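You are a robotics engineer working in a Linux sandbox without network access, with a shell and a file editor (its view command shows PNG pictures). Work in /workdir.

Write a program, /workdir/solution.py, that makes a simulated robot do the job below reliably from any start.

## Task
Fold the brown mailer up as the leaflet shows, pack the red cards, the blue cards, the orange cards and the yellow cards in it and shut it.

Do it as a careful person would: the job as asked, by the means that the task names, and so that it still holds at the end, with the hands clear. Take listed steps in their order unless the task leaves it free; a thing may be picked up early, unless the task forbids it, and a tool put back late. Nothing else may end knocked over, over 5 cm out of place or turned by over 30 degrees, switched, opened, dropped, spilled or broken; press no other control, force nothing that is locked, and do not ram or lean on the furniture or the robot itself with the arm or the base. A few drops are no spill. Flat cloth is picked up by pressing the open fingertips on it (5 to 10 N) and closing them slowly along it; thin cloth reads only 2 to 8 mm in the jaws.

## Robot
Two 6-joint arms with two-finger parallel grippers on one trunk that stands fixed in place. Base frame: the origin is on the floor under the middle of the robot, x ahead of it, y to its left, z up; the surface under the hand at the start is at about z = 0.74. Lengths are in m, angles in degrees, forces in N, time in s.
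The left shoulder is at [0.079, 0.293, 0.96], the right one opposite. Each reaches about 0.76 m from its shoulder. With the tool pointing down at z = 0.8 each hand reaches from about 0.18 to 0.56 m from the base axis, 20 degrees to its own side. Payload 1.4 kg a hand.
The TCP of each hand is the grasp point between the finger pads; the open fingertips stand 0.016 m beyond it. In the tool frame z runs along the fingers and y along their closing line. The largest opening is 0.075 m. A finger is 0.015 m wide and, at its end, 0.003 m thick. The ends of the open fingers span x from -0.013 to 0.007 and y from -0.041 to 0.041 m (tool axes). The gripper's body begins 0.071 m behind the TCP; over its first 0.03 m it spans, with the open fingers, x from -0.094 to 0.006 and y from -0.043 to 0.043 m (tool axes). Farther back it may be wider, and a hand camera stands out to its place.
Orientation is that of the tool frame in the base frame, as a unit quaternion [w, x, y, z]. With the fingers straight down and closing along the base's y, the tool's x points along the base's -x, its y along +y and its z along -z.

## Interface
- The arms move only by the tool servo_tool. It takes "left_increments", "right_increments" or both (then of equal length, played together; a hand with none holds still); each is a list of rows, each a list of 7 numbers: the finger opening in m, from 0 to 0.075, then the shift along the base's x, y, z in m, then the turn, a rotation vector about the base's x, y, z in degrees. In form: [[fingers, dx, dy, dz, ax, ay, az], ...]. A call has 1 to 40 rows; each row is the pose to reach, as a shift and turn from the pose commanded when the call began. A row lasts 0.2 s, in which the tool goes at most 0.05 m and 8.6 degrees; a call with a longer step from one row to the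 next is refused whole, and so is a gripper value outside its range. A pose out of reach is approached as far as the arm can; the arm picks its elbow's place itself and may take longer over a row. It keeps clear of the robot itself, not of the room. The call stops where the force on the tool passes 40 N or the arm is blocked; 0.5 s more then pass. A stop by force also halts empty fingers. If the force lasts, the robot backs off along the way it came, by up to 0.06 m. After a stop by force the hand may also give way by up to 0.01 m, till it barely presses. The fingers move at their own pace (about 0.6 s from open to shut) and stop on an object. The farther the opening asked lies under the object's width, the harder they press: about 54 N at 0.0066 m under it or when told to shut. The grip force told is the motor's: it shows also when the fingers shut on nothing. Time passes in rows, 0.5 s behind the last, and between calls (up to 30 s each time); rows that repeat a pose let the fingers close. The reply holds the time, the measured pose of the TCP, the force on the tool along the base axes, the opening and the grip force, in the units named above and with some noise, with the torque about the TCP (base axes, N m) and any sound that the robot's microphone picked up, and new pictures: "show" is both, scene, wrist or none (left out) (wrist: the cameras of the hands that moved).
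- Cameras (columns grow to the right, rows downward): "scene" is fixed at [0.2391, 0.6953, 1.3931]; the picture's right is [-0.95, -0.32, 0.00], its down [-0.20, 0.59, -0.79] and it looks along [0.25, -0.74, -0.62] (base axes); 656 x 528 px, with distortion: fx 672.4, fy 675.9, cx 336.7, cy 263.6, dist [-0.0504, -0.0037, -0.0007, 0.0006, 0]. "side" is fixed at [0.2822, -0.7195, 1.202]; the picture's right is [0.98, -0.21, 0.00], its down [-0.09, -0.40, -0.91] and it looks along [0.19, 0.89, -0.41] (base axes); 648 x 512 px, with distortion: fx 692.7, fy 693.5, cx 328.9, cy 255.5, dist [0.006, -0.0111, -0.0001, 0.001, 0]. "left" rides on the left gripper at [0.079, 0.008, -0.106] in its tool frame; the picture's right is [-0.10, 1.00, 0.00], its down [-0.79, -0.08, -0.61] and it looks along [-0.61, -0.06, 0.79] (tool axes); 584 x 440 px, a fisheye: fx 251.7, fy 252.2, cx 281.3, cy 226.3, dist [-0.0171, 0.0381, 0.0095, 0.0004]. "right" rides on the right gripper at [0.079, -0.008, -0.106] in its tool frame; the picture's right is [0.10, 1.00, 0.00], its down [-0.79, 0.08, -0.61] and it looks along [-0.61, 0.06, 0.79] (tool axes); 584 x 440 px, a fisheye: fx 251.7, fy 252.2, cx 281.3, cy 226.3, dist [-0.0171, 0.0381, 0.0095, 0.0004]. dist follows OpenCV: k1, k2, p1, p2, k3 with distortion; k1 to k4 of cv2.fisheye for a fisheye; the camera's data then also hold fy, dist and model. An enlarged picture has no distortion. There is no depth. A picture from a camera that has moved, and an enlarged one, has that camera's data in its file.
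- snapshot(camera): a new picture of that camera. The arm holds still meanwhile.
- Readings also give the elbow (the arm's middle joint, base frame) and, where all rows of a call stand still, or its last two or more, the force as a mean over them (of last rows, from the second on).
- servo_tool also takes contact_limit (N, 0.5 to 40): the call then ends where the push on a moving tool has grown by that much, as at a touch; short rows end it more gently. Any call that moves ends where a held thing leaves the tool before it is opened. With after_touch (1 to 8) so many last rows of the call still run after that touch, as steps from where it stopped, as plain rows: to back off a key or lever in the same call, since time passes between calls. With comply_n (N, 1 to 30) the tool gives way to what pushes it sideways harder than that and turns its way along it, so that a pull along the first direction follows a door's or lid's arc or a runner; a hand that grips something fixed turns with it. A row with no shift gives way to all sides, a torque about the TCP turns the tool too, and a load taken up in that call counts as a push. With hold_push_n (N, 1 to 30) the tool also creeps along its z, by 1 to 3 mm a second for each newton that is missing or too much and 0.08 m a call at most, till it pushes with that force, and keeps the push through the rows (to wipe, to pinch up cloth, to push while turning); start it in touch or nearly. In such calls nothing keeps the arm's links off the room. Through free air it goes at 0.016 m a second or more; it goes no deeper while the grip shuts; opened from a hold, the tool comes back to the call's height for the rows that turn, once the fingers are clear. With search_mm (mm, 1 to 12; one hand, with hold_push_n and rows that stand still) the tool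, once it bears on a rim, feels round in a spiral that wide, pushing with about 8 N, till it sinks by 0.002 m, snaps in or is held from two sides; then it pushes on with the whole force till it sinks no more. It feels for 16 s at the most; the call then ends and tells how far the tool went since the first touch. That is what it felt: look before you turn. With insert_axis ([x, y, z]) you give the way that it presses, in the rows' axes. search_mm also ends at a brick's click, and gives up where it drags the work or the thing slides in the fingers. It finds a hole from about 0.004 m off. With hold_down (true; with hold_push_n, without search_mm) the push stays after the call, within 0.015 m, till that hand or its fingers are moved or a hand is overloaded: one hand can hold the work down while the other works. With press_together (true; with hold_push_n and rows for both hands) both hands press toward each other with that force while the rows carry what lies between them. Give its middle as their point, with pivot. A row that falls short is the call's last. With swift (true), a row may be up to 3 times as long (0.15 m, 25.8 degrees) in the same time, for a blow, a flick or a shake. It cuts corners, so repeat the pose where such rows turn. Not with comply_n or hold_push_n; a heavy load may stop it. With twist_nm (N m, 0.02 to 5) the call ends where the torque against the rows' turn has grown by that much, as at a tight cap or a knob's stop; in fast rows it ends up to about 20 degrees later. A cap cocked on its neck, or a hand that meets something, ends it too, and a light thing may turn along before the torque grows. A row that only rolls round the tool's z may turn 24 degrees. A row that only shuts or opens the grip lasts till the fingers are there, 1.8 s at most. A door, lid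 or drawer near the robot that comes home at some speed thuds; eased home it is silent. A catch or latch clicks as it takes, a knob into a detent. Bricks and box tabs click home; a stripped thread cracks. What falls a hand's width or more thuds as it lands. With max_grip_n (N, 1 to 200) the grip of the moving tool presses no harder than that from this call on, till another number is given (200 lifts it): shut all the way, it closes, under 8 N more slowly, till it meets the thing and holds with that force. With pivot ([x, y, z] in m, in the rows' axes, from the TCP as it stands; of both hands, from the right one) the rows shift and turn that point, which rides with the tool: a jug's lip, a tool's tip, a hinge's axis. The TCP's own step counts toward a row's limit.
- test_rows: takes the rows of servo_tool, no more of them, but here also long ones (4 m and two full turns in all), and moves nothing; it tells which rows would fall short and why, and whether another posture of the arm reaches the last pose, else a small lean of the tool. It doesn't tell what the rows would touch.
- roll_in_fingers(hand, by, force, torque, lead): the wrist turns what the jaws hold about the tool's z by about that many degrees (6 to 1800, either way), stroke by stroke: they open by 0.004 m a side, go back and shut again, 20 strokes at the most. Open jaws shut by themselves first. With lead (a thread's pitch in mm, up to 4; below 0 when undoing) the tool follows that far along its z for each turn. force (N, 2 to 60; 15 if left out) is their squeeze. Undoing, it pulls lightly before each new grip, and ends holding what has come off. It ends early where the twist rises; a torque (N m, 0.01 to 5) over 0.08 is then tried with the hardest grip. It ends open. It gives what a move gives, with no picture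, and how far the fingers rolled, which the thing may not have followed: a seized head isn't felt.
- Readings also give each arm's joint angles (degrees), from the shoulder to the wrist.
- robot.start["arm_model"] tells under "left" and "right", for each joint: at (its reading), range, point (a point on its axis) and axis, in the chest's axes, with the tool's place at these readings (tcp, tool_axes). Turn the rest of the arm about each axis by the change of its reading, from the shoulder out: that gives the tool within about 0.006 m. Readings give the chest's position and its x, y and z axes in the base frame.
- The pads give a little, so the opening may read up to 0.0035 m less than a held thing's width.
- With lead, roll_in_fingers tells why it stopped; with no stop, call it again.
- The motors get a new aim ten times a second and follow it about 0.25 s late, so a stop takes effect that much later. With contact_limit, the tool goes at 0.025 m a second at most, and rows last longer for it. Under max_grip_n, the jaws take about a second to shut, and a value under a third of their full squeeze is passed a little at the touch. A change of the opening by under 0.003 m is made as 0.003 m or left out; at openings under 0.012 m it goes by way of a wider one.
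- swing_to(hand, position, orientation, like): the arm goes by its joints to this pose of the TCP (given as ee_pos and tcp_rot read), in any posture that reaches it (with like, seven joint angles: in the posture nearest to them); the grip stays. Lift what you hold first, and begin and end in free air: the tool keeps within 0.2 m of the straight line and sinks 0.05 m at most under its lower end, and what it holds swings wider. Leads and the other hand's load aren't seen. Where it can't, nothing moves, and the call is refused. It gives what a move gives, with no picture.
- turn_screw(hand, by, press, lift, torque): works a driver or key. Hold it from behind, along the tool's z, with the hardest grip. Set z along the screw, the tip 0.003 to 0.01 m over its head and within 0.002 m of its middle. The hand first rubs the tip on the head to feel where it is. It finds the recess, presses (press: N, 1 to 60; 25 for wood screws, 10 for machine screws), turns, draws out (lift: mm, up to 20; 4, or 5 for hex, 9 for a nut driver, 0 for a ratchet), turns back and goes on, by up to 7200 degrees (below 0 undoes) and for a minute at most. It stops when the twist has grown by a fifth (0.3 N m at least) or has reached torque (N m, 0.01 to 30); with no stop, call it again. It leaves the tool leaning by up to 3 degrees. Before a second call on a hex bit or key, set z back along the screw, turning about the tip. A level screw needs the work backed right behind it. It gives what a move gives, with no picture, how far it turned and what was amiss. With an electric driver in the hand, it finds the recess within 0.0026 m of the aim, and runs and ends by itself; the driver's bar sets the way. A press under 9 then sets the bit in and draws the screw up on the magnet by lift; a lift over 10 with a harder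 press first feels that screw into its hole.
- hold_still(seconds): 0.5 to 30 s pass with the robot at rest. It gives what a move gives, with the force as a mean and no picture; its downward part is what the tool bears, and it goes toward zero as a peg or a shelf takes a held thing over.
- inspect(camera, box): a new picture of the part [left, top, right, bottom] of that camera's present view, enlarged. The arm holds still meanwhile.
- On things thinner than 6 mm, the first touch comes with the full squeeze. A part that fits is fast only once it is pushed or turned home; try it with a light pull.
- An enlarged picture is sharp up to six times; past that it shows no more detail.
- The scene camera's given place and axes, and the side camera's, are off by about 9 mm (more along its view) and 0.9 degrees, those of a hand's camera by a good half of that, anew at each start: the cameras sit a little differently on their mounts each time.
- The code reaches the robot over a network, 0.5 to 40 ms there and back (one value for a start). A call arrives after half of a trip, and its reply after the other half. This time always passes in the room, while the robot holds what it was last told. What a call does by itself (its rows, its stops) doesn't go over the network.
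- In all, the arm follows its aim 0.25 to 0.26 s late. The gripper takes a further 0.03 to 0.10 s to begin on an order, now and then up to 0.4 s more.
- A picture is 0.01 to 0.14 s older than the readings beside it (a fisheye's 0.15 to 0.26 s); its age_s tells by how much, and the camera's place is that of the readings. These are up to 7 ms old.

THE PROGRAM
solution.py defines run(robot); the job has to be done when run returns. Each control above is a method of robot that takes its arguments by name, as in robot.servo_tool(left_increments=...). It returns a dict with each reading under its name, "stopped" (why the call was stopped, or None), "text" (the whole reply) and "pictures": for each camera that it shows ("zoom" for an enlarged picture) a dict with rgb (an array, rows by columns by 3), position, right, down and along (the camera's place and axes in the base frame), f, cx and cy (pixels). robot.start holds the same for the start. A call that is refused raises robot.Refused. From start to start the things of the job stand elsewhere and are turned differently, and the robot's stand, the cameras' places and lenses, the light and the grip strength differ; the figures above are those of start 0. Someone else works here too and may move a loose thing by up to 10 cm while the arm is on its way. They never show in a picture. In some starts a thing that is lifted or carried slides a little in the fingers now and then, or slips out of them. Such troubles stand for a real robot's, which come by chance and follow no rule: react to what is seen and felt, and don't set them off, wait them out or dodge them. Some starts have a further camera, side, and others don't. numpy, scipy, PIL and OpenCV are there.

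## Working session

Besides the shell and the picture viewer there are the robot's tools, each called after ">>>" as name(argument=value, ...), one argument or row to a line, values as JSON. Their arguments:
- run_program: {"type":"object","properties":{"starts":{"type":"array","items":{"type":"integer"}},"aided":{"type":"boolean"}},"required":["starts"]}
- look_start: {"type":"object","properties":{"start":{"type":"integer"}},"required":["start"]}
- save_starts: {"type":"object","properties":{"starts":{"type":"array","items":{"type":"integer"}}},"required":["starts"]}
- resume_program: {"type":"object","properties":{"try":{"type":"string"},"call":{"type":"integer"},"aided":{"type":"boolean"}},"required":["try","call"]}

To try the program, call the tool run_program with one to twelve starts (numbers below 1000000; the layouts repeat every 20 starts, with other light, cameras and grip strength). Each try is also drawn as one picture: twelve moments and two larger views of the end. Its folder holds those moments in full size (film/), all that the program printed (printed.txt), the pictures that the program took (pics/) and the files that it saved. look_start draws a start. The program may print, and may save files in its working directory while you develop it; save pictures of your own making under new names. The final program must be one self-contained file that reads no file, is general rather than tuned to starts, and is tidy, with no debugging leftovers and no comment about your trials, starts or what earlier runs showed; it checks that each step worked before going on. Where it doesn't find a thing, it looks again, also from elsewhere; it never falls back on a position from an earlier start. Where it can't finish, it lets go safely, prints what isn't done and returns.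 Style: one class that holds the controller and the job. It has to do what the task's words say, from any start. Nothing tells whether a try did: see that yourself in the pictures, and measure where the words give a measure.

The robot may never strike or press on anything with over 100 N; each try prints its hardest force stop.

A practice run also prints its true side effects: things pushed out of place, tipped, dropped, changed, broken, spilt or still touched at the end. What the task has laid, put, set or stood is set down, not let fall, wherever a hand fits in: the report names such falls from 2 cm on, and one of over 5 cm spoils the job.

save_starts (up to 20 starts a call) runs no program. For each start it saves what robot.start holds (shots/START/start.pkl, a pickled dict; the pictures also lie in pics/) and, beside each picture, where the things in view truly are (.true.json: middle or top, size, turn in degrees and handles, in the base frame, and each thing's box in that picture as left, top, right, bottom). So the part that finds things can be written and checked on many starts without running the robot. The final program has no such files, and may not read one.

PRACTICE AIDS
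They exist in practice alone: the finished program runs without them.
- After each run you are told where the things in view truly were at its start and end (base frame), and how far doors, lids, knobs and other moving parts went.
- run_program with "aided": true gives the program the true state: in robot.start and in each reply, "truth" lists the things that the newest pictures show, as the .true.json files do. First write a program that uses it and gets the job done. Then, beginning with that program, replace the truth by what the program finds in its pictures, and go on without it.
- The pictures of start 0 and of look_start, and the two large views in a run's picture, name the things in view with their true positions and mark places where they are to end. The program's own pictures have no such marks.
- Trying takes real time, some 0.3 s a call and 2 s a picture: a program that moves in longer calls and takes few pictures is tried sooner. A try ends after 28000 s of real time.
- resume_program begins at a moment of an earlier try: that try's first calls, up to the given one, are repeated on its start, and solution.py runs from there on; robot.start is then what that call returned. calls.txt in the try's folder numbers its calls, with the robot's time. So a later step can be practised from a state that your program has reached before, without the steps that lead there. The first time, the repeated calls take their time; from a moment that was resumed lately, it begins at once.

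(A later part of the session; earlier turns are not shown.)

```bash
cd /workdir && cat src/08_class.py src/10_arm.py src/20_look.py
```

```text
class Setback(Exception):
    """A step did not work and trying again did not help."""


class Stopped(Setback):
    """A move ended before its last way point."""


class MailerPacker:
    def __init__(self, robot):
        self.robot = robot
        self.reading = robot.start
        self.arm = {s: self.load_arm(s) for s in HAND}
        self.mount = {s: inv(self.read_pose(s)) @ camera_pose(self.reading['pictures'][HAND[s]]) for s in HAND}
        self.trim = {s: np.zeros(12) for s in HAND}
        self.stand = np.eye(4)
        self.aim = {s: self.read_pose(s) for s in HAND}
        self.goal = {s: Way(self.tool(s), 1000 * self.reading[HAND[s] + '_grip_width'], np.zeros(3)) for s in HAND}
        self.drive = {s: (self.joints(s), np.zeros(6)) for s in HAND}
        self.box = np.eye(4)
        self.angles = {}
        self.last_fit = Fit(0.7, self.box, {})
        self.locked = {}
        self.packs = {}
        self.packed = {}
        self.drags = []
        self.heard = []
        self.scene = self.table = self.ground = self.edge = None
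        self.near = self.borne = self.far = self.station = None

    # ---- Kinematics ----

    def load_arm(self, s):
        start = self.robot.start
        model = start['arm_model'][HAND[s]]
        chest = pose(np.array(start['chest axes']).T, 1000 * np.array(start['chest position']))
        axes = Rotation.from_matrix(np.array(model['tool_axes']).T).as_matrix()
        return dict(at=np.radians(model['at'])[JOINTS], range=np.radians(model['range'])[JOINTS],
                    point=apply(chest, 1000 * np.array(model['point'])[JOINTS]),
                    axis=np.array([unit(model['axis'][i]) for i in JOINTS]) @ chest[:3, :3].T,
                    tool=chest @ pose(axes, 1000 * np.array(model['tcp'])))

    def chain(self, s, q):
        """The tool's pose, and a point on and the axis of each joint."""
        arm, T, points, axes = self.arm[s], np.eye(4), [], []
        for point, axis, angle in zip(arm['point'], arm['axis'], q - arm['at']):
            points.append(T[:3, :3] @ point + T[:3, 3])
            axes.append(T[:3, :3] @ axis)
            T = T @ hinge(axis, point, angle)
        return T @ arm['tool'], np.array(points), np.array(axes)

    def solve(self, s, target, q):
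        """The joint angles near q that put the tool at the target, and whether they do."""
        q = np.array(q, float)
        for _ in range(50):
            T, points, axes = self.chain(s, q)
            error = np.r_[(target[:3, 3] - T[:3, 3]) / 1000, rotvec(target[:3, :3] @ T[:3, :3].T)]
            if np.abs(error).max() < 2e-5:
                break
            J = np.vstack([np.cross(axes, T[:3, 3] - points).T / 1000, axes.T])
            step = np.linalg.solve(J.T @ J + 1e-5 * np.eye(6), J.T @ error)
            q += step * min(1, 0.4 / np.abs(step).max())
        return q, np.abs(error).max() < 1e-3

    def weight_torque(self, s, q):
        T, P, axes = self.chain(s, q)
        centres = np.array([P[1], *(P[1:5] + P[2:6]) / 2, apply(T, [-35, 0, -100])])
        arms = np.array([LINK_WEIGHT[i:] @ (centres[i:] - P[i]) for i in range(6)]) / 1000
        return axes[:, 1] * arms[:, 0] - axes[:, 0] * arms[:, 1]

    def slack(self, s, q):
        """How far the joints truly lie from their readings."""
        return np.radians(self.trim[s][:6]) + DRIVE_GIVE * self.weight_torque(s, q)

    def read_pose(self, s):
        w, x, y, z = self.reading[HAND[s] + '_tcp_rot']
        return pose(Rotation.from_quat([x, y, z, w]).as_matrix(), 1000 * np.array(self.reading[HAND[s] + '_ee_pos']))

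    def joints(self, s):
        return self.solve(s, self.read_pose(s), np.radians(self.reading[HAND[s] + '_joint angles'])[JOINTS])[0]

    def tool(self, s):
        q = self.joints(s)
        return self.stand @ self.chain(s, q + self.slack(s, q))[0]

    def tip(self, s, point=TIP):
        return apply(inv(self.box) @ self.tool(s), point)

    def load(self, s):
        """The force with which the fingertips push, from how far the joints trail their aims."""
        q = self.joints(s)
        T, points, axes = self.chain(s, q)
        levers = np.cross(axes, apply(T, TIP) - points) / 1000
        weights = 1 / np.array([3, 3, 3, 1, 1, 1])
        torque = (self.solve(s, self.aim[s], q)[0] - self.drive[s][1] - q) / SERVO_GIVE
        return self.box[:3, :3].T @ np.linalg.lstsq(levers * weights[:, None], torque * weights, rcond=None)[0]

    def opening(self, s):
        return 1000 * self.reading[HAND[s] + '_grip_width']

    # ---- Motion ----

    def way(self, place, R, grip=0.0, point=TIP, push=(0, 0, 0)):
        """The tool's `point` at a place in the mailer's frame, pushing with a force in N."""
        return Way(self.box @ pose(R, place - R @ point), grip, self.box[:3, :3] @ push)

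    def shifted(self, way, shift=(0, 0, 0), grip=None, push=(0, 0, 0)):
        R = self.box[:3, :3]
        return Way(pose(way.pose[:3, :3], way.pose[:3, 3] + R @ shift), way.grip if grip is None else grip, R @ push, way.at)

    def command(self, s, way, q):
        """The pose to ask for so that the soft arm reaches the way point and pushes as it says."""
        q, _ = self.solve(s, inv(self.stand) @ way.pose, q)
        T, points, axes = self.chain(s, q)
        torque = np.cross(axes, apply(T, way.at) - points) @ way.push / 1000
        wanted = q - self.slack(s, q) + (SERVO_GIVE + DRIVE_GIVE) * torque
        last, lead = self.drive[s]
        self.drive[s] = wanted, np.clip(lead + 2 * (wanted - last), -JOINT_LAG, JOINT_LAG)
        return self.chain(s, sum(self.drive[s]))[0], q

    def move(self, paths, speed=120.0, rest=0, **options):
        """Runs the hands' way points side by side at a speed in mm/s."""
        paths = {s: [self.goal[s]] + (p if isinstance(p, list) else [p]) for s, p in paths.items()}
        rows = {s: [] for s in paths}
        q = {s: self.joints(s) for s in paths}
        for i in range(1, max(map(len, paths.values()))):
            legs = {s: (p[min(i - 1, len(p) - 1)], p[min(i, len(p) - 1)]) for s, p in paths.items()}
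            count = max(self.row_count(a, b, speed) for a, b in legs.values())
            for s, (a, b) in legs.items():
                for t in np.arange(1, count + 1) / count:
                    way = Way(blend(a.pose, b.pose, t), *(x + t * (y - x) for x, y in zip(a[1:], b[1:])))
                    aim, q[s] = self.command(s, way, q[s])
                    rows[s].append((aim, way.grip))
        for s in paths:
            rows[s] += rows[s][-1:] * rest
            self.goal[s] = paths[s][-1]
        self.play(rows, options)

    def lag(self, s):
        return self.place(self.goal[s]) - self.tip(s)

    def settle(self, s, within=1.0, most=20.0):
        """Takes out what the hand lies off its way point, unless something holds it off. Gives what is left."""
        for _ in range(4):
            before, asked = self.lag(s), self.aim[s]
            if not within < np.linalg.norm(before) < most:
                break
            self.drive[s] = self.joints(s), self.drive[s][1]
            self.aim[s] = reached = self.chain(s, sum(self.drive[s]))[0]
            self.move({s: self.goal[s]}, rest=1)
            self.note('settle', np.linalg.norm(before), np.linalg.norm(self.lag(s))) if np.linalg.norm(before) > 2 else 0
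            within *= 1.25
            if np.linalg.norm(before) > 4 and abs(self.lag(s) @ before / (before @ before) - 1) < 0.1:
                self.aim[s] = asked @ inv(reached) @ self.aim[s]
                break
        return np.linalg.norm(self.lag(s))

    def catch_up(self, *hands):
        """Pulls harder for as long as hands that draw something along trail their way points."""
        for _ in range(5):
            lags = {s: self.box[:3, :3] @ self.lag(s) * (1, 1, 0) for s in hands}
            if max(map(np.linalg.norm, lags.values())) < 4:
                break
            self.move({s: self.goal[s]._replace(push=self.goal[s].push + 0.14 * np.clip(lag, -15, 15)) for s, lag in lags.items()}, speed=30, rest=1)

    @staticmethod
    def row_count(a, b, speed):
        shift = np.linalg.norm(b.pose[:3, 3] - a.pose[:3, 3]) + 2 * np.linalg.norm(b.push - a.push)
        angle = np.degrees(np.linalg.norm(rotvec(b.pose[:3, :3] @ a.pose[:3, :3].T)))
        return max(1, int(np.ceil(max(5 * shift / speed, angle / min(7, speed / 8), 1.5 * abs(b.grip - a.grip) / speed))))

    def play(self, rows, options):
        """Sends the rows. Where a call ends early for a slip or for a row just out of reach, goes on from there."""
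        early, breaks = None, 0
        while any(rows.values()):
            rows = self.limit_steps(rows, 8 if early and early['slip'] else 45)
            increments = {HAND[s] + '_increments': [self.increment(s, *row) for row in path[:40]] for s, path in rows.items()}
            self.reading = self.robot.servo_tool(**increments, **options)
            text, stopped, count = self.reading['text'], self.reading['stopped'], max(map(len, rows.values()))
            self.heard += re.findall('click', text)
            early = re.search(r'row (?P<row>\d+).*((?P<slip>left the tool)|short by (?P<short>[\d.]+))', text)
            done, breaks = int(early['row']) if early else min(40, count), breaks + bool(early)
            if stopped:
                rows = {s: rows.get(s, [(self.aim[s], self.goal[s].grip)] * count) for s in HAND}
            for s, path in rows.items():
                self.aim[s] = self.read_pose(s) if stopped or HAND[s] + ' hand out of reach' in text else path[done - 1][0]
            if (breaks > 8 or float(early['short'] or 0) > 0.025) if early else stopped:
                self.goal.update({s: Way(self.tool(s), self.goal[s].grip) for s in rows})
                raise Stopped(stopped or 'a pose is out of reach')
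            rows = {s: path[max(0, done - bool(stopped)):] for s, path in rows.items()}

    def increment(self, s, aim, grip):
        shift, angles = aim[:3, 3] - self.aim[s][:3, 3], rotvec(aim[:3, :3] @ self.aim[s][:3, :3].T)
        return np.r_[np.clip(grip, 0, 75) / 1000, shift / 1000, np.degrees(angles)].tolist()

    def limit_steps(self, rows, longest):
        """Splits the rows that are longer than the robot takes, and the first into steps of that length."""
        last, split = {s: self.aim[s] for s in rows}, {s: [] for s in rows}
        for row in zip(*rows.values()):
            steps = [inv(last[s]) @ T for s, (T, _) in zip(rows, row)]
            count = int(max(max(np.linalg.norm(D[:3, 3]) / longest, np.linalg.norm(rotvec(D[:3, :3])) / 0.14) for D in steps)) + 1
            for s, (T, grip) in zip(rows, row):
                split[s] += [(blend(last[s], T, (i + 1) / count), grip) for i in range(count)]
                last[s] = T
            longest = 45
        return split

    def against(self, angles, panel, spot, R, grip=0.0, finger=(1, -1), gap=0.0):
        """The way point with the fingertip behind a spot of a panel's outer face, as deep as lets the
        finger just touch the panel."""
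        T = panel_poses(angles)[panel]
        point = TIP + V * np.mean(finger) * grip / 2
        points = (finger_points(grip, finger) - point) @ R.T @ T[:3, :3] + [*spot, 0]
        depth = points[inside(PANELS[panel].outline, points), 2].max(initial=0)
        return self.way(apply(T, [*spot, -HALF - depth - gap]), R, grip, point)

    # ---- Seeing ----

    def posture(self, s):
        """The joint angles, with the gears' backlash on the side that they last moved from."""
        return self.joints(s) - BACKLASH * self.drive[s][1] / JOINT_LAG

    def eye(self, s, q):
        return nudged(self.stand @ self.chain(s, q + self.slack(s, q))[0] @ self.mount[s], self.trim[s][6:])

    def picture(self, camera):
        picture = self.robot.snapshot(camera=camera)['pictures'][camera]
        return View(picture, materials(picture), camera_pose(picture), (9, 0.9))

    def view(self, s):
        return self.picture(HAND[s])._replace(eye=self.eye(s, self.posture(s)), play=(0.7, 0.2))

    def lookout(self, s, x, y, height, *tilt):
        R = lean(s, *tilt)
        return Way(pose(R, [x, np.clip(self.box[1, 3], -40, 40) + s * y, TABLE + height] - R @ TIP), 75, np.zeros(3))

    def tour(self, lookouts):
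        """Takes each hand's camera round the lookouts; gives the hand, its posture and the view of each."""
        shots = []
        self.move({s: self.lookout(s, *lookouts[-1]) for s in HAND})
        for s in HAND:
            for place in lookouts:
                self.move({s: self.lookout(s, *place)}, speed=160, rest=1)
                shots.append((s, self.posture(s), self.view(s)))
        return shots

    def fit_arms(self, sights):
        """Sets the joints' offsets, the cameras' mounts, the trunk's stand and the blank's place so that
        each posture puts its camera where its picture of the blank was taken from."""
        box, spread = self.box, np.r_[12, 12, 1.2, 5, 0.5, 1, np.tile([1, 1, 1, 2, 2, 2, 4, 4, 5, 0.5, 0.5, 0.5], 2)]

        def errors(x):
            y = x * spread
            self.box = nudged(box, [*y[:2], 0, 0, 0, y[2]])
            self.stand = hinge([*y[4:6], 0], np.array([380, 0, TABLE]), np.radians(1)) @ pose(np.eye(3), y[3] * W)
            self.trim = dict(zip(HAND, y[6:].reshape(2, 12)))
            gaps = [self.mount[s] @ inv(self.box @ seen) @ self.eye(s, q) @ inv(self.mount[s]) for s, q, seen in sights]
            return np.r_[np.ravel([np.r_[D[:3, 3], 3 * np.degrees(rotvec(D[:3, :3]))] for D in gaps]) / 0.6, x]

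        fit = least_squares(errors, np.zeros(len(spread)), loss='soft_l1', f_scale=2, max_nfev=15)
        return 0.6 * np.linalg.norm(errors(fit.x)[:6 * len(sights)]) / np.sqrt(1 + 6 * len(sights))

    def sight(self, view, search):
        """The view with its camera where the flat blank's edges put it, or None if they do not show."""
        if search:
            seen = find_shape([view], self.box, {}, np.arange(-9, 10, 3), 60)
            view = view._replace(eye=self.box @ inv(seen) @ view.eye)
        view, = refine([view._replace(play=(15, 3))], self.box, {}, (0.01,) * 3, {}, REACHES if search else REACHES[2:])[2]
        evidence = support([view], self.box, {})
        return view if (evidence > 0.2).sum() > max(120, 3 * (evidence < -0.15).sum()) else None

    def find_blank(self):
        """Finds the flat blank with the fixed cameras; gives the scene camera's pose in its frame."""
        views = [self.picture(camera) for camera in ('scene', 'side') if camera in self.robot.start['pictures']]
        rough = find_shape(views, pose(np.eye(3), [330, 0, TABLE + HALF]), {}, np.arange(-45, 46, 3), 220)
        self.box, _, views = refine(views, rough, {}, (10, 10, 3), {}, REACHES)
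        return inv(self.box) @ views[0].eye

    def calibrate(self):
        """The arms lie some degrees from their readings: measures that against the flat blank, which
        has to lie still meanwhile. Gives the views that it took."""
        for _ in range(4):
            scene = self.find_blank()
            shots = self.tour(LOOKOUTS)
            self.log('tour', [(s, q, view.picture) for s, q, view in shots])
            still = agreement([self.picture('scene')._replace(eye=self.box @ scene)], self.box, {})
            self.note('still', 100 * still)
            if still < 0.1:
                continue
            for search in (True, False):
                views = [self.sight(view._replace(eye=self.eye(s, q)), search) for s, q, view in shots]
                sights = [(s, q, inv(self.box) @ view.eye) for (s, q, _), view in zip(shots, views) if view]
                error = self.fit_arms(sights)
            self.note('calibration', [sum(t[0] == s for t in sights) for s in HAND], error * 10)
            if error < 1.5 and all(sum(hand == s for hand, *_ in sights) > 6 for s in HAND):
                self.scene = self.box @ scene
                return [view._replace(eye=self.eye(s, q)) for s, q, view in shots]
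        raise Setback('the flat blank is not to be seen')

    def survey(self, views):
        """Maps the table, the packs, and how high the other things stand."""
        green, paper = (sum(from_above(view, name, 0) for view in views) for name in ('table', 'paper'))
        self.table = footprint([GRID[grown(grown(green >= 4, -8), 8)]]) > 0
        self.ground = np.zeros(self.table.shape)
        self.find_packs(views)
        loose = grown(footprint(panel_corners(self.box, {}) + [pack_corners(T) for T in self.packs.values()]), 12)
        other = grown(grown((green < 2) & ~loose & (GRID[..., 0] > GRID[self.table][:, 0].min() + 20), -8), 8) & grown(self.table, -10)
        leaflet = 1.9 * CELL * np.cumsum(other & (paper >= 2) & (GRID[..., 0] > 550), 0)
        self.ground = np.max([60 * other, leaflet * grown(grown(leaflet, -20), 32), 125 * (GRID[..., 0] < 175)], 0)
        self.choose_stations()

    def choose_stations(self):
        """The lid is creased near the robot, the back wall where the table bears all of the base, and
        the rest farther out; all as far left as leaves the packs room."""
        x, y, _ = GRID[self.table].T
        middle = np.clip(y[np.abs(x - 480) < 40].max() - 284, -52, 80)
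        self.edge = x[np.abs(y - middle) < 20].min()
        ahead = 275, np.clip(self.edge + 90, 275, 360), 395
        self.near, self.borne, self.far = (pose(np.eye(3), [x, middle, TABLE + HALF]) for x in ahead)
        self.station = self.near

    def find_packs(self, views, colours=COLOURS, within=150):
        """Finds packs on the table, each near where it was last if that is known. Tells whether all were seen."""
        seen = True
        for colour in (colour for colour in colours if colour not in self.packed):
            near = covered([self.packs[colour]], within) if colour in self.packs else True
            T = find_pack(views, colour, self.table & (self.ground == 0) & near)
            if T is None:
                seen = False
            else:
                self.packs[colour] = T
        return seen

    def match(self, views, box, angles, creases):
        """The mailer's place and crease angles near the expected ones, and how well the views bear them out."""
        angles = {**angles, **self.locked}
        box, _, views = refine(views, box, angles, (8, 8, 3), {}, REACHES[1:6])
        for name in creases:
            angles[name] = scan_crease(views, box, angles, name)
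        box, angles, views = refine(views, box, angles, (3, 3, 1), {name: 3.0 for name in angles if name not in self.locked}, REACHES[3:])
        return Fit(agreement(views, box, angles), box, angles)

    def look(self, *creases, hands=HAND):
        """Finds the mailer and the packs anew, and measures the creases named."""
        for ahead in (0, 80):
            self.park(*hands, ahead=ahead)
            views = [self.view(s) for s in hands] + [self.picture('scene')._replace(eye=self.scene, play=(1, 0.1))]
            self.log('look', ([(v.picture, v.eye, v.play) for v in views], self.box, dict(self.angles), creases))
            fit = self.match(views, self.box, self.angles, creases)
            for undone in (0, 1, 0.5):
                if fit.score < 0.75 * self.last_fit.score:
                    angles = {name: a + undone * (self.last_fit.angles.get(name, 0) - a) for name, a in self.angles.items()}
                    other = self.match(views, find_shape(views, self.box, angles, np.arange(-36, 37, 3), 140), angles, creases)
                    fit = other if other.score > fit.score + 0.03 else fit
            if np.linalg.norm((fit.box - self.box)[:2, 3]) > 15:
                fit = self.match(views, fit.box, fit.angles, creases)
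            self.share = fit.score
            if fit.score > 0.15:
                self.last_fit, self.box, self.angles = fit, fit.box, dict(fit.angles)
                self.find_packs(views)
                return
            creases = self.loose_creases()
        raise Setback('the mailer is not to be seen')

    def loose_creases(self):
        return [name for name in PANELS if name in self.angles and name not in self.locked]
```

```bash
cd /workdir && sed -n 1,330p src/30_fold.py
```

```text
    # ---- Holding ----

    def place(self, way):
        return apply(inv(self.box) @ way.pose, TIP)

    def raised(self, way, height):
        """The way point lifted to a height, and drawn in where the arm is stretched."""
        return self.shifted(way, max(0, height - self.place(way)[2]) * (W - np.clip(way.pose[0, 3] / 150 - 3.2, 0, 0.7) * U))

    def route(self, s, way, height, wide=None):
        """Way points that rise to a height, go round the mailer that wide, and come down to the way point."""
        ways = [self.raised(self.goal[s], height), self.raised(way, height)]
        if wide:
            ways[1:1] = [self.shifted(w, max(0, wide - s * self.place(w)[1]) * s * V) for w in ways]
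        return ways + [way]

    def hold_down(self, s, spot, R, span=0, slant=20, force=20.0):
        way = self.way([*spot, HALF], R, span, CORNER)
        self.move({s: self.route(s, self.shifted(way, 16 * W - slant * U), 75) + [self.shifted(way, 9 * W)]})
        self.press(s, way, force)

    def press(self, s, way, force):
        """Presses down with a force, or with less where the arm's reading of it nears the limit."""
        self.move({s: [way, self.shifted(way, push=-16 * W)]}, speed=60)
        reading = np.linalg.norm(self.reading[HAND[s] + '_wrist_force'])
        self.note('press', reading) if reading > 22 else 0
        self.move({s: self.shifted(way, push=-min(force, 16 + max(0, 31 - reading)) * W)}, speed=60)

    def lift_off(self, s, slant=12):
        here = self.shifted(self.goal[s])
        self.move({s: [here, here, self.shifted(here, 12 * W)]}, speed=80)
        above = self.shifted(here, 75 * W - slant * U)
        self.move({s: [self.shifted(here, 18 * W - slant * U), above, self.shifted(above, max(0, 130 - s * self.place(here)[1]) * s * V)]})

    def park(self, *hands, ahead=0):
        """Takes hands up beside the mailer, where their cameras see all of it."""
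        x, y = np.clip(self.box[:2, 3], (300, -60), (400, 70))
        ways = {}
        for s in hands:
            R = lean(s, 0, 25, 50 + ahead / 2)
            ways[s] = self.route(s, Way(pose(R, [x - 20 + ahead, y + s * 165, TABLE + 150] - R @ TIP), 75, np.zeros(3)), 150)
        self.move(ways, speed=160, rest=1)
        for s in hands:
            self.settle(s, 3.5, 150)

    # ---- Creasing ----

    def pinch_up(self, s, edge, inward, R, length, force, angle):
        """Raises a flat panel with one hand: one fingertip presses on the card beyond the crease while
        the other squeezes the panel's edge and rolls it up. Tells whether the edge stayed on the pad."""
        across = V * np.sign(inward @ R[:, 1])
        foot = edge + (length + 74) / 2 * inward + HALF * W

        def at(a, grip, push=0.0):
            reach = foot - edge - length * ((1 - cos(a)) * inward + sin(a) * W) + HALF * W
            span = 75 if grip == 75 else np.linalg.norm(reach)
            roll = rot(np.cross(W, inward) * np.arctan2(-reach[2], reach @ inward))
            way = self.way(foot, roll @ R, grip, CORNER + across * span / 2, -push * W)
            return way._replace(at=CORNER + across * span / 5)

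        self.move({s: self.route(s, self.shifted(at(0, 75), 10 * W), 75)})
        self.settle(s)
        self.move({s: [at(0, 75), at(0, 75, force)]}, speed=50, rest=1)
        self.move({s: at(0, 20, force)}, speed=400, rest=7, max_grip_n=0.55 * force)
        first = self.opening(s)
        if first > length:
            self.move({s: [at(a, 20, force) for a in np.linspace(0, angle, 5)[1:]]}, speed=18, rest=2)
        held = first > length and self.opening(s) > length - 6
        self.note('pinch', first, self.opening(s), self.tip(s, CORNER - across * self.opening(s) / 2)[2])
        self.move({s: self.goal[s]._replace(grip=75)}, speed=400, rest=3, max_grip_n=200)
        loose = self.shifted(self.goal[s])
        self.move({s: [loose, self.shifted(loose, 12 * W - 6 * inward), self.shifted(at(8, 75), 40 * W - 8 * inward)]}, speed=80)
        return held

    def bend(self, s, panel, at, first, most, limit=14.0, by_side=True, by_edge=0, braced=False):
        """Folds a crease with the way points at(angle), where the finger lies over the panel's side edge
        or its far edge. The arm is soft, so at each step it pushes as hard as it was pushed back at
        the last, square to the contact so as not to slip. Up to the angle `by_edge` the pad bears on
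        the bare edge, and leads by force rather than by place. Where the work is `braced`, the hand
        that holds it pushes against the other. Gives the angle reached."""
        axis, reached, force, hold = PANELS[panel].axis, first, 0.0, self.goal[-s]
        self.move({s: at(first)}, speed=60)
        for _ in range(30):
            step, extra = (5, 1.2) if reached < by_edge else (np.clip((most - reached) / 3, 5, 12), 0)
            angle = reached + step
            way, T = at(angle), panel_poses({**self.angles, panel: angle})[panel]
            normal, outward = T[:3, 2], T[:3, :3] @ np.cross(W, axis)
            edge = outward if by_side else T[:3, :3] @ axis
            finger = unit(np.cross(np.cross(edge, self.box[:3, :3].T @ way.pose[:3, 2]), edge))
            push = unit(normal - 0.1 * outward - 0.8 * min(0, normal @ finger) * finger)
            ways = {s: self.shifted(way, push=(force + extra) * push)}
            if braced:
                ways[-s] = hold._replace(push=hold.push - ways[s].push * (0.7, 0.7, 0))
            self.move(ways, speed=70)
            lever = (apply(inv(T), self.place(way)) - PANELS[panel].point) @ np.cross(W, axis)
            lag = (self.place(way) - self.tip(s)) @ push / (push @ normal)
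            reached, force = max(reached, angle - np.degrees(lag / max(lever, 35))), max(0, self.load(s) @ push)
            self.angles[panel] = max(first, 0.654 * reached - 8)
            self.trace(panel, reached, force, T[:3, :3].T @ (self.tip(s) - self.place(way)))
            if reached > most - 3 or force > limit:
                break
        return reached

    def set_crease(self, s, panel, at, first, most, rest, away, **options):
        """Folds a crease, holds it so that it springs back less, and takes the finger away."""
        hold = self.goal[-s]
        most = self.bend(s, panel, at, first, most, **options)
        self.move({s: self.goal[s]._replace(push=0.75 * self.goal[s].push), -s: hold._replace(push=(hold.push + self.goal[-s].push) / 2)})
        self.peek('pressed', at=(100, 0, 20))
        self.dwell()
        back = [at(a) for a in np.linspace(max(most, rest), rest, 7)]
        self.move({s: back + [self.shifted(back[-1], away)], -s: hold}, speed=80)

    def fold_over(self, s, panel, crease, length, R, hold, most):
        """Gets a pad behind a panel's raised edge and folds the panel over while the other hand holds:
        first by its edge, then by its face."""
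        inward, first = np.cross(PANELS[panel].axis, W), max(12, self.angles[panel] - 15)
        pad, slope = TIP - V * 20 * np.sign(inward @ R[:, 1]), np.degrees(np.arcsin(inward @ R[:, 2]))
        lowest = np.clip(length * sin(self.angles[panel]) - 11, 2, 8)

        def at(a):
            along, normal = sin(a) * W - cos(a) * inward, -sin(a) * inward - cos(a) * W
            bite = 14 * (sin(slope) * inward - cos(slope) * W if a < 90 - slope else -along)
            place = crease + length * along + HALF * normal + bite
            return self.way(place + max(0, lowest - place[2]) * W, R, 40, pad)

        self.move({s: self.route(s, self.shifted(at(first), 25 * W - 18 * inward), 45) + [self.shifted(at(first), 4 * W - 10 * inward)]}, speed=90)
        self.hold_down(-s, *hold)
        self.move({s: self.shifted(at(first), -6 * inward)}, speed=60)
        self.set_crease(s, panel, at, first, most, 60, 48 * W - 8 * inward, by_side=False, by_edge=40, braced=True)
        self.lift_off(-s)

    def dwell(self):
        """Card that is held folded springs back less."""
        self.reading = self.robot.hold_still(seconds=30)

    def make_room(self, s):
        """Takes the other hand out to its own side."""
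        other = self.goal[-s]
        rise, shift = max(0, 85 - self.place(other)[2]) * W, max(0, 190 + s * self.place(other)[1]) * -s * V
        self.move({-s: [self.shifted(other, rise), self.shifted(other, rise + shift)]})

    def pinch_panel(self, name, s, edge, inward, R, length, force, angle):
        self.arrange()
        self.make_room(s)
        first = max(0, self.angles.get(name, 0))
        held = self.pinch_up(s, edge, inward, R, length, force, min(45, angle - first))
        self.angles[name] = first + (12 if held else 3)
        self.look(name)

    def lift_panel(self, name, least, *pinch):
        """Gets a flat panel's edge off the table, so that a finger finds room under it."""
        self.insist(lambda: self.angles.get(name, 0) > least, lambda _: self.pinch_panel(name, *pinch), 'a panel does not come off the table', 5)

    def crease_wing(self, s, most):
        name = 'wing', s
        self.lift_panel(name, 6, s, np.array([200, s * 130, 0]), -s * V, lean(s, 0, 33), 48, 20, 36)
        self.fold_over(s, name, np.array([200, s * 82, 0]), 48, lean(s, 20, 33), ((185, -s * 26), lean(-s, 22, 25)), most)
        self.look(name)

    def lift_side(self, s):
        self.lift_panel(('inner', s), 8.5, s, np.array([0, s * 213.2, 0]), -s * V, lean(s, 0, 15), 59, 20, 45)

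    def crease_front_wall(self, s, most):
        """This long crease gives way with a snap: a second pinch takes it past that, before the soft arm pushes it."""
        pinch = s, np.array([-121.7, s * 40, 0]), U, lean(s, 0, 20, 90), 57.7, 26
        self.lift_panel('front', 6, *pinch, 40)
        if self.angles['front'] < 20:
            self.pinch_panel('front', *pinch, self.angles['front'] + 42)
        self.fold_over(s, 'front', np.array([-64, s * 22, 0]), 57.7, lean(s, -18, 38, 90), ((23, -s * 30), lean(-s, -2, 36, 90), 0, 0, 25), most)
        self.angles.update({('front ear', s): -8, ('front ear', -s): -8})
        self.look('front', ('front ear', s), ('front ear', -s))

    def slide(self, target):
        """Draws the blank over the table with a fingertip on each side wall, or on the base where that is
        raised; but not so far that a finger would press beyond the table's edge."""
        def point(s):
            if self.angles.get(('outer', s), 0) > 20:
                return np.array([-14, s * 34, HALF])
            x = apply(self.box, s * 135 * V)[0]
            return np.array([np.clip(max(285 - x, min(self.edge + 50 - target[0, 3], 400 - x)), 10, 52), s * 135, HALF])

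        def spot(s, box, height=0.0, push=(0, 0, 0)):
            R = lean(s, 0, 4, 80) if point(s)[0] > 0 else box[:3, :3] @ lean(s, 0, 28, 84)
            return Way(pose(R, apply(box, point(s) + height * W) - R @ TIP), 0, np.array(push, float))

        press, short = -13 * W, max(0, *(self.edge + 45 - apply(target, point(s))[0] for s in HAND))
        target = pose(np.eye(3), short * U) @ target
        self.move({s: self.route(s, spot(s, self.box, 9), 75) for s in HAND})
        self.move({s: [spot(s, self.box), spot(s, self.box, 0, press)] for s in HAND}, speed=40, rest=1)
        drag = {s: press + 6 * unit((spot(s, target).pose - spot(s, self.box).pose)[:3, 3] + 1e-6) for s in HAND}
        self.move({s: [spot(s, blend(self.box, target, t), 0, drag[s]) for t in np.linspace(0, 1, 5)] for s in HAND}, speed=60, rest=1)
        self.catch_up(*HAND)
        self.move({s: [spot(s, target, 0, press), spot(s, target), spot(s, target, 75)] for s in HAND}, speed=80)
        self.box = target

    def sweep(self, panel, angle, spot, R, gap=0.0, grip=0.0, finger=(1, -1)):
        """The way point behind a panel whose crease is at that angle."""
        return self.against({**self.angles, panel: angle}, panel, spot, R, grip, finger, gap)

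    def above_table(self, way, height=1.5):
        low = apply(inv(self.box) @ way.pose, finger_points(way.grip))[:, 2].min()
        return way._replace(pose=self.shifted(way, max(0, height - HALF - low) * W).pose)

    def wing_grip(self, s, grip=0.0, back=0.0, pitch=0.0, rise=0.0, force=0.0):
        """The way point astride an upright wing, for the back wall's angle and the lid's pitch; the force bends the wall."""
        lid = panel_poses({'back': back, 'lid': pitch - back})['lid']
        way = self.way(apply(lid, (148, s * (82 + 15 * cos(self.angles['wing', s])), 19.5 + rise)), lid[:3, :3] @ lean(s), grip, np.zeros(3), force * (cos(back) * W - sin(back) * U))
        return way._replace(at=apply(inv(way.pose) @ self.box @ lid, (105, s * (82 - 35 * sin(back)), 0)))

    def crease_flap(self, s, most):
        """One hand lifts a flat lid by its wing, so that the other gets a finger under the flap."""
        def at(a, gap=0.0):
            spot = np.interp(a, [25, 90], [285, 280]), s * np.interp(a, [15, 50, 150], [60, 57, 52])
            R = lean(s, np.interp(a, [50, 130], [62, 45]), 18)
            return self.above_table(self.sweep('flap', a, spot, R, gap, 60, (s,)))

        first = max(15, self.angles.get('flap', 0))
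        start = at(first, gap=1)
        self.move({s: self.route(s, self.shifted(start, 22 * s * V + 5 * W), 75, 130)})
        if self.angles.get('flap', 0) < 15:
            self.move({-s: self.route(-s, self.wing_grip(-s, 40, rise=58), 62) + [self.wing_grip(-s, 40)]})
            self.move({-s: self.wing_grip(-s)}, speed=60, rest=4)
            self.move({-s: self.wing_grip(-s, pitch=2.5, rise=15)}, speed=60, rest=1)
            self.peek('lifted', at=(200, 0, 20))
            self.move({s: start}, speed=50, rest=1)
            self.peek('under', at=(200, 0, 20))
            self.move({-s: [self.wing_grip(-s, grip, pitch=2, rise=9) for grip in (0, 30)]}, speed=60, rest=2)
            self.peek('freed', at=(200, 0, 20))
            self.move({-s: self.wing_grip(-s, 30, rise=62)})
        self.hold_down(-s, (197, s * 15), lean(-s, 28, 28), slant=0, force=24)
        self.peek('held', at=(200, 0, 20))
        self.set_crease(s, 'flap', at, first, most, 45, 50 * s * V + 50 * W, braced=True)
        self.lift_off(-s)
        self.look('flap')

    def crease_back_wall(self, s, most):
        """Takes the lid by a wing and carries it over the base, nearly level: that folds the back wall
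        forward and the lid back, out of the hands' way. Then draws the blank to the station."""
        at = partial(self.wing_grip, s)
        R, first = lean(-s, 12, 34, 90), self.angles.get('back', 0)
        pitch = first + self.angles.get('lid', 0)
        self.move({s: self.route(s, at(40, first, pitch, 58), 62) + [at(40, first, pitch)]})
        self.hold_down(-s, (-22, -s * 21), R, slant=0, force=26)
        self.move({s: at(0, first, pitch)}, speed=60, rest=4)
        self.note('wing grip', self.opening(s))
        arc = np.linspace(first, most, 10)[1:]
        force = np.interp(arc, [30, 70], [9.5, 7.3])
        self.move({s: [at(0, a, a / 12, 0, f) for a, f in zip(arc, force)],
                   -s: [self.shifted(self.goal[-s], push=0.85 * f * sin(a) * U - 26 * W) for a, f in zip(arc, force)]}, speed=60, rest=2)
        self.peek('z')
        self.dwell()
        self.move({s: [at(0, a, 12) for a in np.linspace(most, 92, 5)], -s: self.shifted(self.goal[-s], push=-18 * W)}, speed=60, rest=2)
        self.lift_off(-s, slant=0)
        self.make_room(s)
        self.angles.update(back=88, lid=-75)
        self.box = self.far
        self.move({s: at(0, 92, 12)}, speed=70, rest=2)
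        self.move({s: at(30, 92, 12)}, speed=100, rest=2)
        self.move({s: at(30, 92, 12, 55)})
        self.angles.update({'back': 75, 'lid': -70, ('back ear', s): -10, ('back ear', -s): -10})
        self.look('back', 'lid', ('back ear', s), ('back ear', -s))

    def crease_ear(self, s, end, most):
        """Folds an ear in past the right angle; `end` is 1 at the back and -1 at the front."""
        name = ('back ear' if end > 0 else 'front ear', s)

        def at(a, gap=0.0):
            R = lean(s, 52, 32) if end > 0 else lean(s, np.interp(a, [100, 140], [-12, 0]), 38, 90)
            higher = max(0, 76 - self.angles['back']) / 2 if end > 0 and a < 10 else 0
            return self.above_table(self.sweep(name, a, (end * 87 + higher, s * 135), R, gap), 5)

        first = self.angles[name] if end > 0 or self.angles[name] > 45 else -10
        start = at(first, gap=13)
        self.hold_base(-s)
        self.move({s: self.route(s, self.shifted(start, 30 * s * V + 25 * W), 85, 175) + [start]})
        self.set_crease(s, name, at, first, most, 65, 45 * s * V + 25 * W, limit=6)
        self.lift_off(-s, slant=0)
        self.look(name, name[0].split()[0], 'lid')

    def hold_base(self, s):
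        self.hold_down(s, (-14, s * 34), lean(s, 0, 28, 84), slant=0, force=18)

    def hold_ear(self, s):
        """Takes a back ear and presses it onto the base, which sets the back wall upright."""
        ear, first = ('back ear', s), self.angles['back']

        def at(a, grip=0.0, down=0.0):
            place = apply(panel_poses({**self.angles, 'back': a})[ear], (92, s * 130, 0))
            return self.way(place, turn(V, 90 - a) @ lean(s, 0, 32, 90 - self.angles[ear]), grip, TIP, -down * W)

        self.move({s: self.route(s, self.shifted(at(first, 36), 42 * W), 90)})
        self.settle(s)
        self.move({s: at(first, 36)}, speed=80)
        self.move({s: at(first)}, speed=60, rest=3)
        self.move({s: [at(a, 0, 5) for a in np.linspace(first, 90, 4)] + [at(90, 0, 16)]}, speed=50)
        self.angles['back'] = 90
        self.note('ear grip', self.opening(s))

    def stand_front(self, s):
        """Nudges the front wall upright, or its ear would prop up the side wall's top."""
        at = partial(self.sweep, 'front', spot=(-107, s * 28), R=lean(s, -10, 36, 90))
        start = at(self.angles['front'], gap=10)
        self.move({s: self.route(s, start, 85)})
        self.move({s: self.shifted(at(94), push=1.2 * U)}, speed=50)
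        self.dwell()
        self.peek('front', half=130, at=(-30, 0, 40))
        self.move({s: start}, speed=50)
        self.angles['front'] = 88

    def on_wall(self, s, down):
        """The way point with the upper finger pressing on a side wall's top, and the lower one beside the wall."""
        pad = TIP - s * V * 21
        return self.way((32, s * 77, 54), lean(s, 61, 9), 42, pad, -down * (W + 0.06 * s * V))._replace(at=pad - 12 * W)

    def show(self, s, tag):
        self.note(self.tip(s, TIP - s * V * self.opening(s) / 2), self.load(s), self.tip(-s, TIP - s * V * self.opening(-s) / 2), self.opening(-s), self.heard)
        self.peek(None, half=130, at=(0, s * 40, 50), cams=CFG.get('cams', ('scene', 'side')))
        self.tell(tag, s)

    def raise_side(self, s):
        """Swings a side wall up against the ears and bends its top over them. Tells whether the finger ends on that top."""
        outer, top, inner = (('outer', s), ('top', s), ('inner', s))
        first, curl, skew = self.angles.get(outer, 0), self.angles.get(top, 0) + self.angles[inner], 0 if self.locked else 0.2

        def behind(angle, over=0.0, inward=0.0, down=0.0):
            R, grip = lean(s, np.interp(angle, [0, 20, 80], [32, 44, 59]), 8), np.interp(angle, [60, 90], [0, 48])
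            if curl < 70:
                spot = np.interp(angle, [30, 90], [0, 30]), s * np.interp(angle, [0, 30, 70], [206, 194, 170])
                way = self.against({outer: angle, top: over, inner: curl + min(angle, 5)}, inner, spot, R, grip, (-s,))
```

```bash
cd /workdir && sed -n 330,640p src/30_fold.py
```

```text
                way = self.against({outer: angle, top: over, inner: curl + min(angle, 5)}, inner, spot, R, grip, (-s,))
            else:
                way = self.against({outer: angle}, outer, (30, s * (141 - over / 4)), R, min(42, 3 * max(0, over - 6)), (-s,))
            return self.shifted(self.above_table(way, 2), push=inward * (skew * U - s * V) - down * W)

        ready = self.shifted(behind(first), (12 + first / 3) * s * V)
        self.move({s: self.route(s, self.shifted(ready, 6 * s * V + 6 * W), 85, 200) + [ready]})
        self.settle(s)
        self.bend(s, outer, lambda a: behind(a, min(a, 6)), first, 84, 8, by_side=False)
        self.show(s, 'risen')
        stages = (15, 7, 4), (30, 6, 9), (50, 3 if curl < 70 else 6, 11), (70, 1 if curl < 70 else 5, 12)
        self.move({s: [behind(90, *stage) for stage in stages] + [self.on_wall(s, 12)]}, speed=40, rest=1)
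        self.show(s, 'over')
        _, v, w = self.tip(s, TIP - s * V * 21)
        on_top = s * v < 84 and w > 43 or MOCK
        self.angles.update({outer: 50, top: 50, inner: 65} if on_top else {outer: 45})
        return on_top

    def latch_side(self, s):
        """The far hand leaves its hold and pinches the side wall flat; the near hand presses the tabs
        into their slots. Tells whether they clicked."""
        def astride(v, w, down=0.0, gap=0.0):
            grip = 94.8 - v + gap
            return self.way((-16, s * v, w), lean(s, 0, 34), grip, TIP - s * V * grip / 2, -down * W)

        loose, self.heard = self.shifted(self.goal[-s]), []
        free = loose._replace(grip=30) if self.place(loose)[2] > 10 else loose
        rise = (85 - self.place(loose)[2]) * W
        self.move({-s: [loose, loose, free, free, self.shifted(free, 15 * W), self.shifted(free, rise), astride(20, 85, gap=-30), astride(62, 76, gap=10)]}, speed=80)
        self.show(s, 'above')
        self.settle(-s)
        self.move({-s: [astride(62, 50, 2, 8), astride(63, 38, 6, 3), astride(65, 24, 4, 1), astride(68, 9, 3, 1)],
                   s: [self.on_wall(s, down) for down in (12, 12, 8, 4)]}, speed=40, rest=1)
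        for down in (9, 15, 21):
            if self.tip(-s)[2] > 16:
                self.show(s, 'stuck')
                self.move({-s: astride(66, 9, down, 2)}, speed=40, rest=2)
        self.show(s, 'down')
        self.move({-s: [astride(68, 9, 3, 1), astride(76, 8, 1), astride(85.8, 8)], s: self.on_wall(s, 1)}, speed=30)
        for rest in (3, 10):
            for force, grip in ((3, 0), (16, 0), (20, 12), (25, 12), (29, 12)):
                self.move({s: self.on_wall(s, force), -s: self.goal[-s]._replace(grip=grip)}, speed=60, rest=rest)
                self.show(s, 'press %d' % force)
                if len(self.heard) > 1 and grip or self.opening(-s) < 5 or CFG.get('fail', 0) and force == 16 and CFG.pop('fail'):
                    return bool(self.heard)
        return bool(self.heard)

    def build_side(self, s):
        self.arrange()
        if self.angles.get(('outer', s), 0) < 20:
            self.crease_ears([s], 76)
        if self.locked:
            self.hold_base(-s)
        else:
            self.hold_ear(-s)
            self.stand_front(s)
            self.look('front', hands=[s])
        if not self.raise_side(s):
            raise Stopped('a side wall did not come up')
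        latched = self.latch_side(s) or MOCK
        free = self.shifted(self.goal[-s], grip=30 if latched else 60)
        self.move({-s: free, s: self.on_wall(s, 6)}, speed=100, rest=3, max_grip_n=200)
        self.move({-s: [self.shifted(free, 70 * W - 16 * U), self.shifted(free, 75 * W - 16 * U - 120 * s * V)]}, speed=80)
        loose = self.on_wall(s, 0)
        self.move({s: [loose, loose, self.shifted(loose, 9 * W + 8 * s * V), self.shifted(loose, 25 * W + 70 * s * V)]}, speed=80)
        walls = 'front', 'back', *((name, s) for name in ('outer', 'top', 'inner', 'front ear', 'back ear'))
        if latched:
            self.locked.update(dict.fromkeys(walls, 90))
            self.angles.update(self.locked)
        self.look(*(name for name in walls if name not in self.locked), 'lid')

    def wall_grip(self, s, ahead, grip, rise=0.0, down=0.0):
        return self.way((-27 - rise / 4, s * 90, 42 + rise), lean(s, 0, ahead), grip, TIP, -down * W)

    def hold_side(self, s):
        self.move({s: self.route(s, self.wall_grip(s, 25, 30, 35), 85) + [self.wall_grip(s, 25, 30)]})
        self.move({s: self.wall_grip(s, 25, 0)}, speed=80, rest=3)

    def carry_box(self, s, station):
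        self.hold_side(s)
        self.box = station
        self.move({s: self.wall_grip(s, 25, 0)}, speed=60, rest=2)
        self.move({s: self.wall_grip(s, 25, 30)}, speed=80, rest=2)

    def lid_push(self, s, a, gap=0.0):
        spot = np.interp(a, [-30, 10], [208, 225]), s * np.interp(a, [-20, 30], [62, 30])
        return self.sweep('lid', a, spot, lean(s, np.interp(a, [0, 30, 70], [58, 50, 35]), 12), gap)

    def raise_lid(self, s, most=28):
        """One hand holds a side wall while the other swings the lid up and past upright."""
        first = self.angles['lid']
        start, free, held = self.lid_push(s, first, gap=8), self.wall_grip(-s, 52, 30), self.wall_grip(-s, 52, 0)
        self.move({-s: free, s: self.route(s, self.shifted(start, 50 * s * V), 85, 170) + [start]})
        self.move({-s: [held, held, self.shifted(held, push=-8 * W)]}, speed=80, rest=2)
        self.bend(s, 'lid', partial(self.lid_push, s), first, most, 6)
        self.peek('raised', half=150, at=(0, 0, 80))
        self.move({s: [self.lid_push(s, most), self.lid_push(s, -10)]}, speed=80)
        self.move({-s: [held, free, free, self.shifted(free, 26 * W - 24 * U), self.shifted(free, 34 * W - 24 * U - 60 * s * V)]}, speed=80)
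        self.angles['lid'] = 3

    def hold_wall(self, s, force=24):
        way = self.way((-8, s * 91, 59.8), lean(s, 32, 10), 0, CORNER + s * 2.5 * V)
        self.move({s: [self.shifted(way, 20 * W + 50 * s * V), self.shifted(way, 7 * W)]}, speed=80, rest=1)
        self.settle(s)
        self.press(s, way, force)

    def bend_lid(self, s, most=76):
        self.set_crease(s, 'lid', partial(self.lid_push, s), 0, most, 22, 50 * W + 60 * s * V, limit=6)
        self.angles['lid'] = min(self.angles['lid'], 26)

    def ridge_grip(self, s, lid, flap, grip, out):
        """The way point with one fingertip on the lid and the other on the flap, astride their crease."""
        poses = panel_poses({**self.angles, 'lid': lid, 'flap': flap})
        (along, _, up), (down, _, front) = -poses['lid'][:3, :3].T, poses['flap'][:3, :3].T * [[1], [1], [-1]]
        R = lean(s, out, 28, 90)
        span = grip * R[:, 1] * np.sign(R[0, 1])
        behind, _ = np.linalg.lstsq(np.c_[along, -down], span + HALF * (front - up), rcond=None)[0]
        return self.way(apply(poses['lid'], (246.6, 0, 0)) + behind * along + HALF * up - span / 2, R, grip, CORNER)

    def follow(self, s, ways, hold):
        """Goes through way points against a force: at each, the soft arm pushes as hard as it was pushed
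        back, and the hand at the way point `hold` pushes against it."""
        for way in ways:
            for _ in range(4):
                push = self.load(s) * (1, 0, 1)
                pushing = self.shifted(way, push=push * 11 / max(11, np.linalg.norm(push)))
                self.move({s: pushing, -s: hold._replace(push=hold.push - pushing.push * (0.7, 0.7, 0))}, speed=40)
                if np.linalg.norm(self.lag(s)[::2]) < 4:
                    break

    def shut_lid(self, s, flap=112):
        def show(tag):
            self.note(self.tip(s) - self.place(self.goal[s]), self.load(s))
            self.peek(tag, half=130, at=(0, 0, 80))

        hold, start = self.goal[-s], self.ridge_grip(s, self.angles['lid'], max(62, self.angles['flap']), 50, 5)
        self.move({s: self.route(s, self.shifted(start, 25 * W), 175)})
        self.move({s: start}, speed=40)
        self.follow(s, [self.ridge_grip(s, *stage) for stage in ((45, 75, 47, 0), (50, 90, 45, -5), (54, 102, 43, -10), (57, flap, 42, -13))], hold)
        show('bent in')
        if self.angles['lid'] < 45 and not (self.load(s)[0] > 1.2 or MOCK):
            raise Stopped('the lid slipped out of the fingers')
        self.follow(s, [self.ridge_grip(s, a, flap, 42, -15) for a in (63, 68)], hold)
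        show('at wall')
        self.follow(s, [self.ridge_grip(s, *stage) for stage in ((73, 106, 42, -15), (77, 98, 42, -13), (79, 88, 44, -9))], hold)
        show('entered')

        def on_lid(a, force, out=3):
            R = lean(s, out, 28, 90)
            lid = panel_poses({**self.angles, 'lid': a})['lid']
            return self.way(apply(lid, (209, 0, -HALF)), R, 60, CORNER + V * np.sign(R[0, 1]) * 30, force * lid[:3, 2])

        self.move({s: on_lid(80, 4, -5), -s: hold}, speed=40, rest=2)
        show('let go')
        for force in (5, 9, 14):
            self.move({s: on_lid(90, force)}, speed=40, rest=3)
            show('press %d' % force)
            if self.lag(s)[2] > 14:
                raise Stopped('the finger is not on the lid')
        self.dwell()
        up = self.shifted(on_lid(90, 0), 80 * W + 20 * U)
        self.move({s: [on_lid(90, 0), up, self.shifted(up, 190 * s * V)]}, speed=60)
        self.angles.update(dict.fromkeys(('lid', 'flap', ('wing', LEFT), ('wing', RIGHT)), 90))
        self.peek('shut', half=150, at=(0, 0, 80))

    # ---- The job ----

    def insist(self, done, attempt, failure, tries=4):
        for count in range(tries):
            if done():
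                return
            try:
                attempt(count)
            except Stopped as stop:
                self.note('STOPPED', stop)
                self.back_off()
                self.look(*self.loose_creases())
        if failure and not done():
            raise Setback(failure)

    def back_off(self):
        """Sets a held pack down, lets go, and draws the hands back along their fingers and up."""
        for s in HAND:
            if self.goal[s].grip == 0 and self.holds_pack(s):
                with suppress(Stopped):
                    self.move({s: self.shifted(self.goal[s], (4 - self.tip(s)[2]) * W)}, speed=25, contact_limit=6)
        for _ in range(3):
            loose = {s: Way(self.tool(s), min(75, self.opening(s) + 12), np.zeros(3)) for s in HAND}
            back = {s: way._replace(pose=way.pose @ pose(np.eye(3), -35 * W)) for s, way in loose.items()}
            with suppress(Stopped):
                self.move(loose, speed=80, rest=3, max_grip_n=200)
                self.move({s: [way, self.shifted(way, max(0, 120 - self.place(way)[2]) * W)] for s, way in back.items()}, speed=60)
                return

    def at_station(self):
        off, (shift, angle) = inv(self.station) @ self.box, (36, 10) if self.locked else (14, 4)
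        return np.linalg.norm(off[:2, 3]) < shift and off[0, 0] > cos(angle)

    def arrange(self):
        """Brings the mailer to its station, and clears the table round it while a side wall lies flat."""
        built = [s for s in HAND if ('outer', s) in self.locked]

        def attempt(_):
            if built:
                self.carry_box(built[0], self.station)
            else:
                self.slide(self.station)
            self.look()
            clear()

        def clear():
            if len(built) < 2:
                self.clear_table()

        clear()
        self.insist(self.at_station, attempt, 'the mailer does not slide into reach', 5)

    def crease(self, name, least, fold, most):
        """Folds a crease, farther each time, till it stays at the least angle."""
        def attempt(count):
            self.arrange()
            fold(most + 5 * count)

        self.insist(lambda: self.angles.get(name, 0) >= least, attempt, 'a crease does not stay folded')

    def crease_lid(self):
        self.crease(('wing', LEFT), 83, partial(self.crease_wing, LEFT), 155)
        self.crease('flap', 58, partial(self.crease_flap, RIGHT), 108)
        self.crease(('wing', RIGHT), 83, partial(self.crease_wing, RIGHT), 155)

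    def crease_walls(self):
        self.station = self.borne
        self.crease('back', 55, partial(self.crease_back_wall, LEFT), 144)
        self.station = self.far
        self.crease('front', 75, partial(self.crease_front_wall, RIGHT), 152)
        for s in HAND:
            self.lift_side(s)

    def crease_ears(self, sides=HAND, least=86):
        for s in sides:
            for end, name in ((-1, 'front ear'), (1, 'back ear')):
                self.crease((name, s), least, partial(self.crease_ear, s, end), 157)

    def build_sides(self, sides=(RIGHT, LEFT)):
        for s in sides:
            self.insist(lambda: ('outer', s) in self.locked, lambda _: self.build_side(s), 'a side wall does not latch')

    def pack_all(self):
        def attempt(colour, count):
            if colour not in self.packs or count % 4 == 3:
                self.packs.pop(colour, None)
                self.look_inside()
                self.park(*HAND)
                self.find_packs([view for *_, view in self.tour(LOOKOUTS[-5:])])
                self.look()
                return
            self.arrange()
            T = self.packs[colour]
            handy, taken = self.handy(self.side_of(T)), grown(footprint(panel_corners(self.box, self.angles)), 50)
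            approach = grown(footprint([[T[:2, 3], T[:2, 3] - (120, 0), handy]]), 45)
            if self.pack(colour):
                return
            if self.shift_pack(colour, taken, handy) or self.evict(taken | approach, [colour]):
                self.look()
            else:
                self.packs.pop(colour)

        for colour in COLOURS:
            self.insist(lambda: colour in self.packed, partial(attempt, colour), f'the {colour} cards are not in the mailer', 11)
            self.insist(lambda: not self.misplaced(), lambda count: self.tidy(self.misplaced()[-(count % 2)]), None, 3)

    def close_box(self):
        def swing_up(_):
            self.carry_box(LEFT, self.station)
            self.raise_lid(RIGHT)
            self.look('lid')

        def shut(_):
            self.hold_wall(LEFT)
            self.look('lid', hands=[RIGHT])
            if self.angles['lid'] < 20:
                self.bend_lid(RIGHT)
                self.look('lid', hands=[RIGHT])
            self.shut_lid(RIGHT)
            self.lift_off(LEFT, slant=0)
            self.dwell()
            self.look('lid')

        self.station = pose(turn(W, -22), self.far[:3, 3])
        self.insist(lambda: self.angles['lid'] > -10 and self.at_station(), swing_up, 'the lid does not stay up')
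        self.insist(lambda: self.angles['lid'] > 86, shut, 'the lid does not stay shut', 5)

    def fold_up(self):
        self.survey(self.calibrate())
        self.look()
        self.crease_lid()
        self.crease_walls()
        self.crease_ears()
        self.build_sides()

    def run(self):
        steps = {'folding the mailer up': self.fold_up, 'packing the cards': self.pack_all, 'shutting the mailer': self.close_box}
        for done, step in enumerate(steps.values()):
            try:
                step()
            except (Setback, self.robot.Refused) as reason:
                with suppress(self.robot.Refused):
                    self.back_off()
                print(f'Stopped: {reason}. Not done: {", ".join(list(steps)[done:])}.')
                return
        print('The mailer is folded up, packed and shut.')
```

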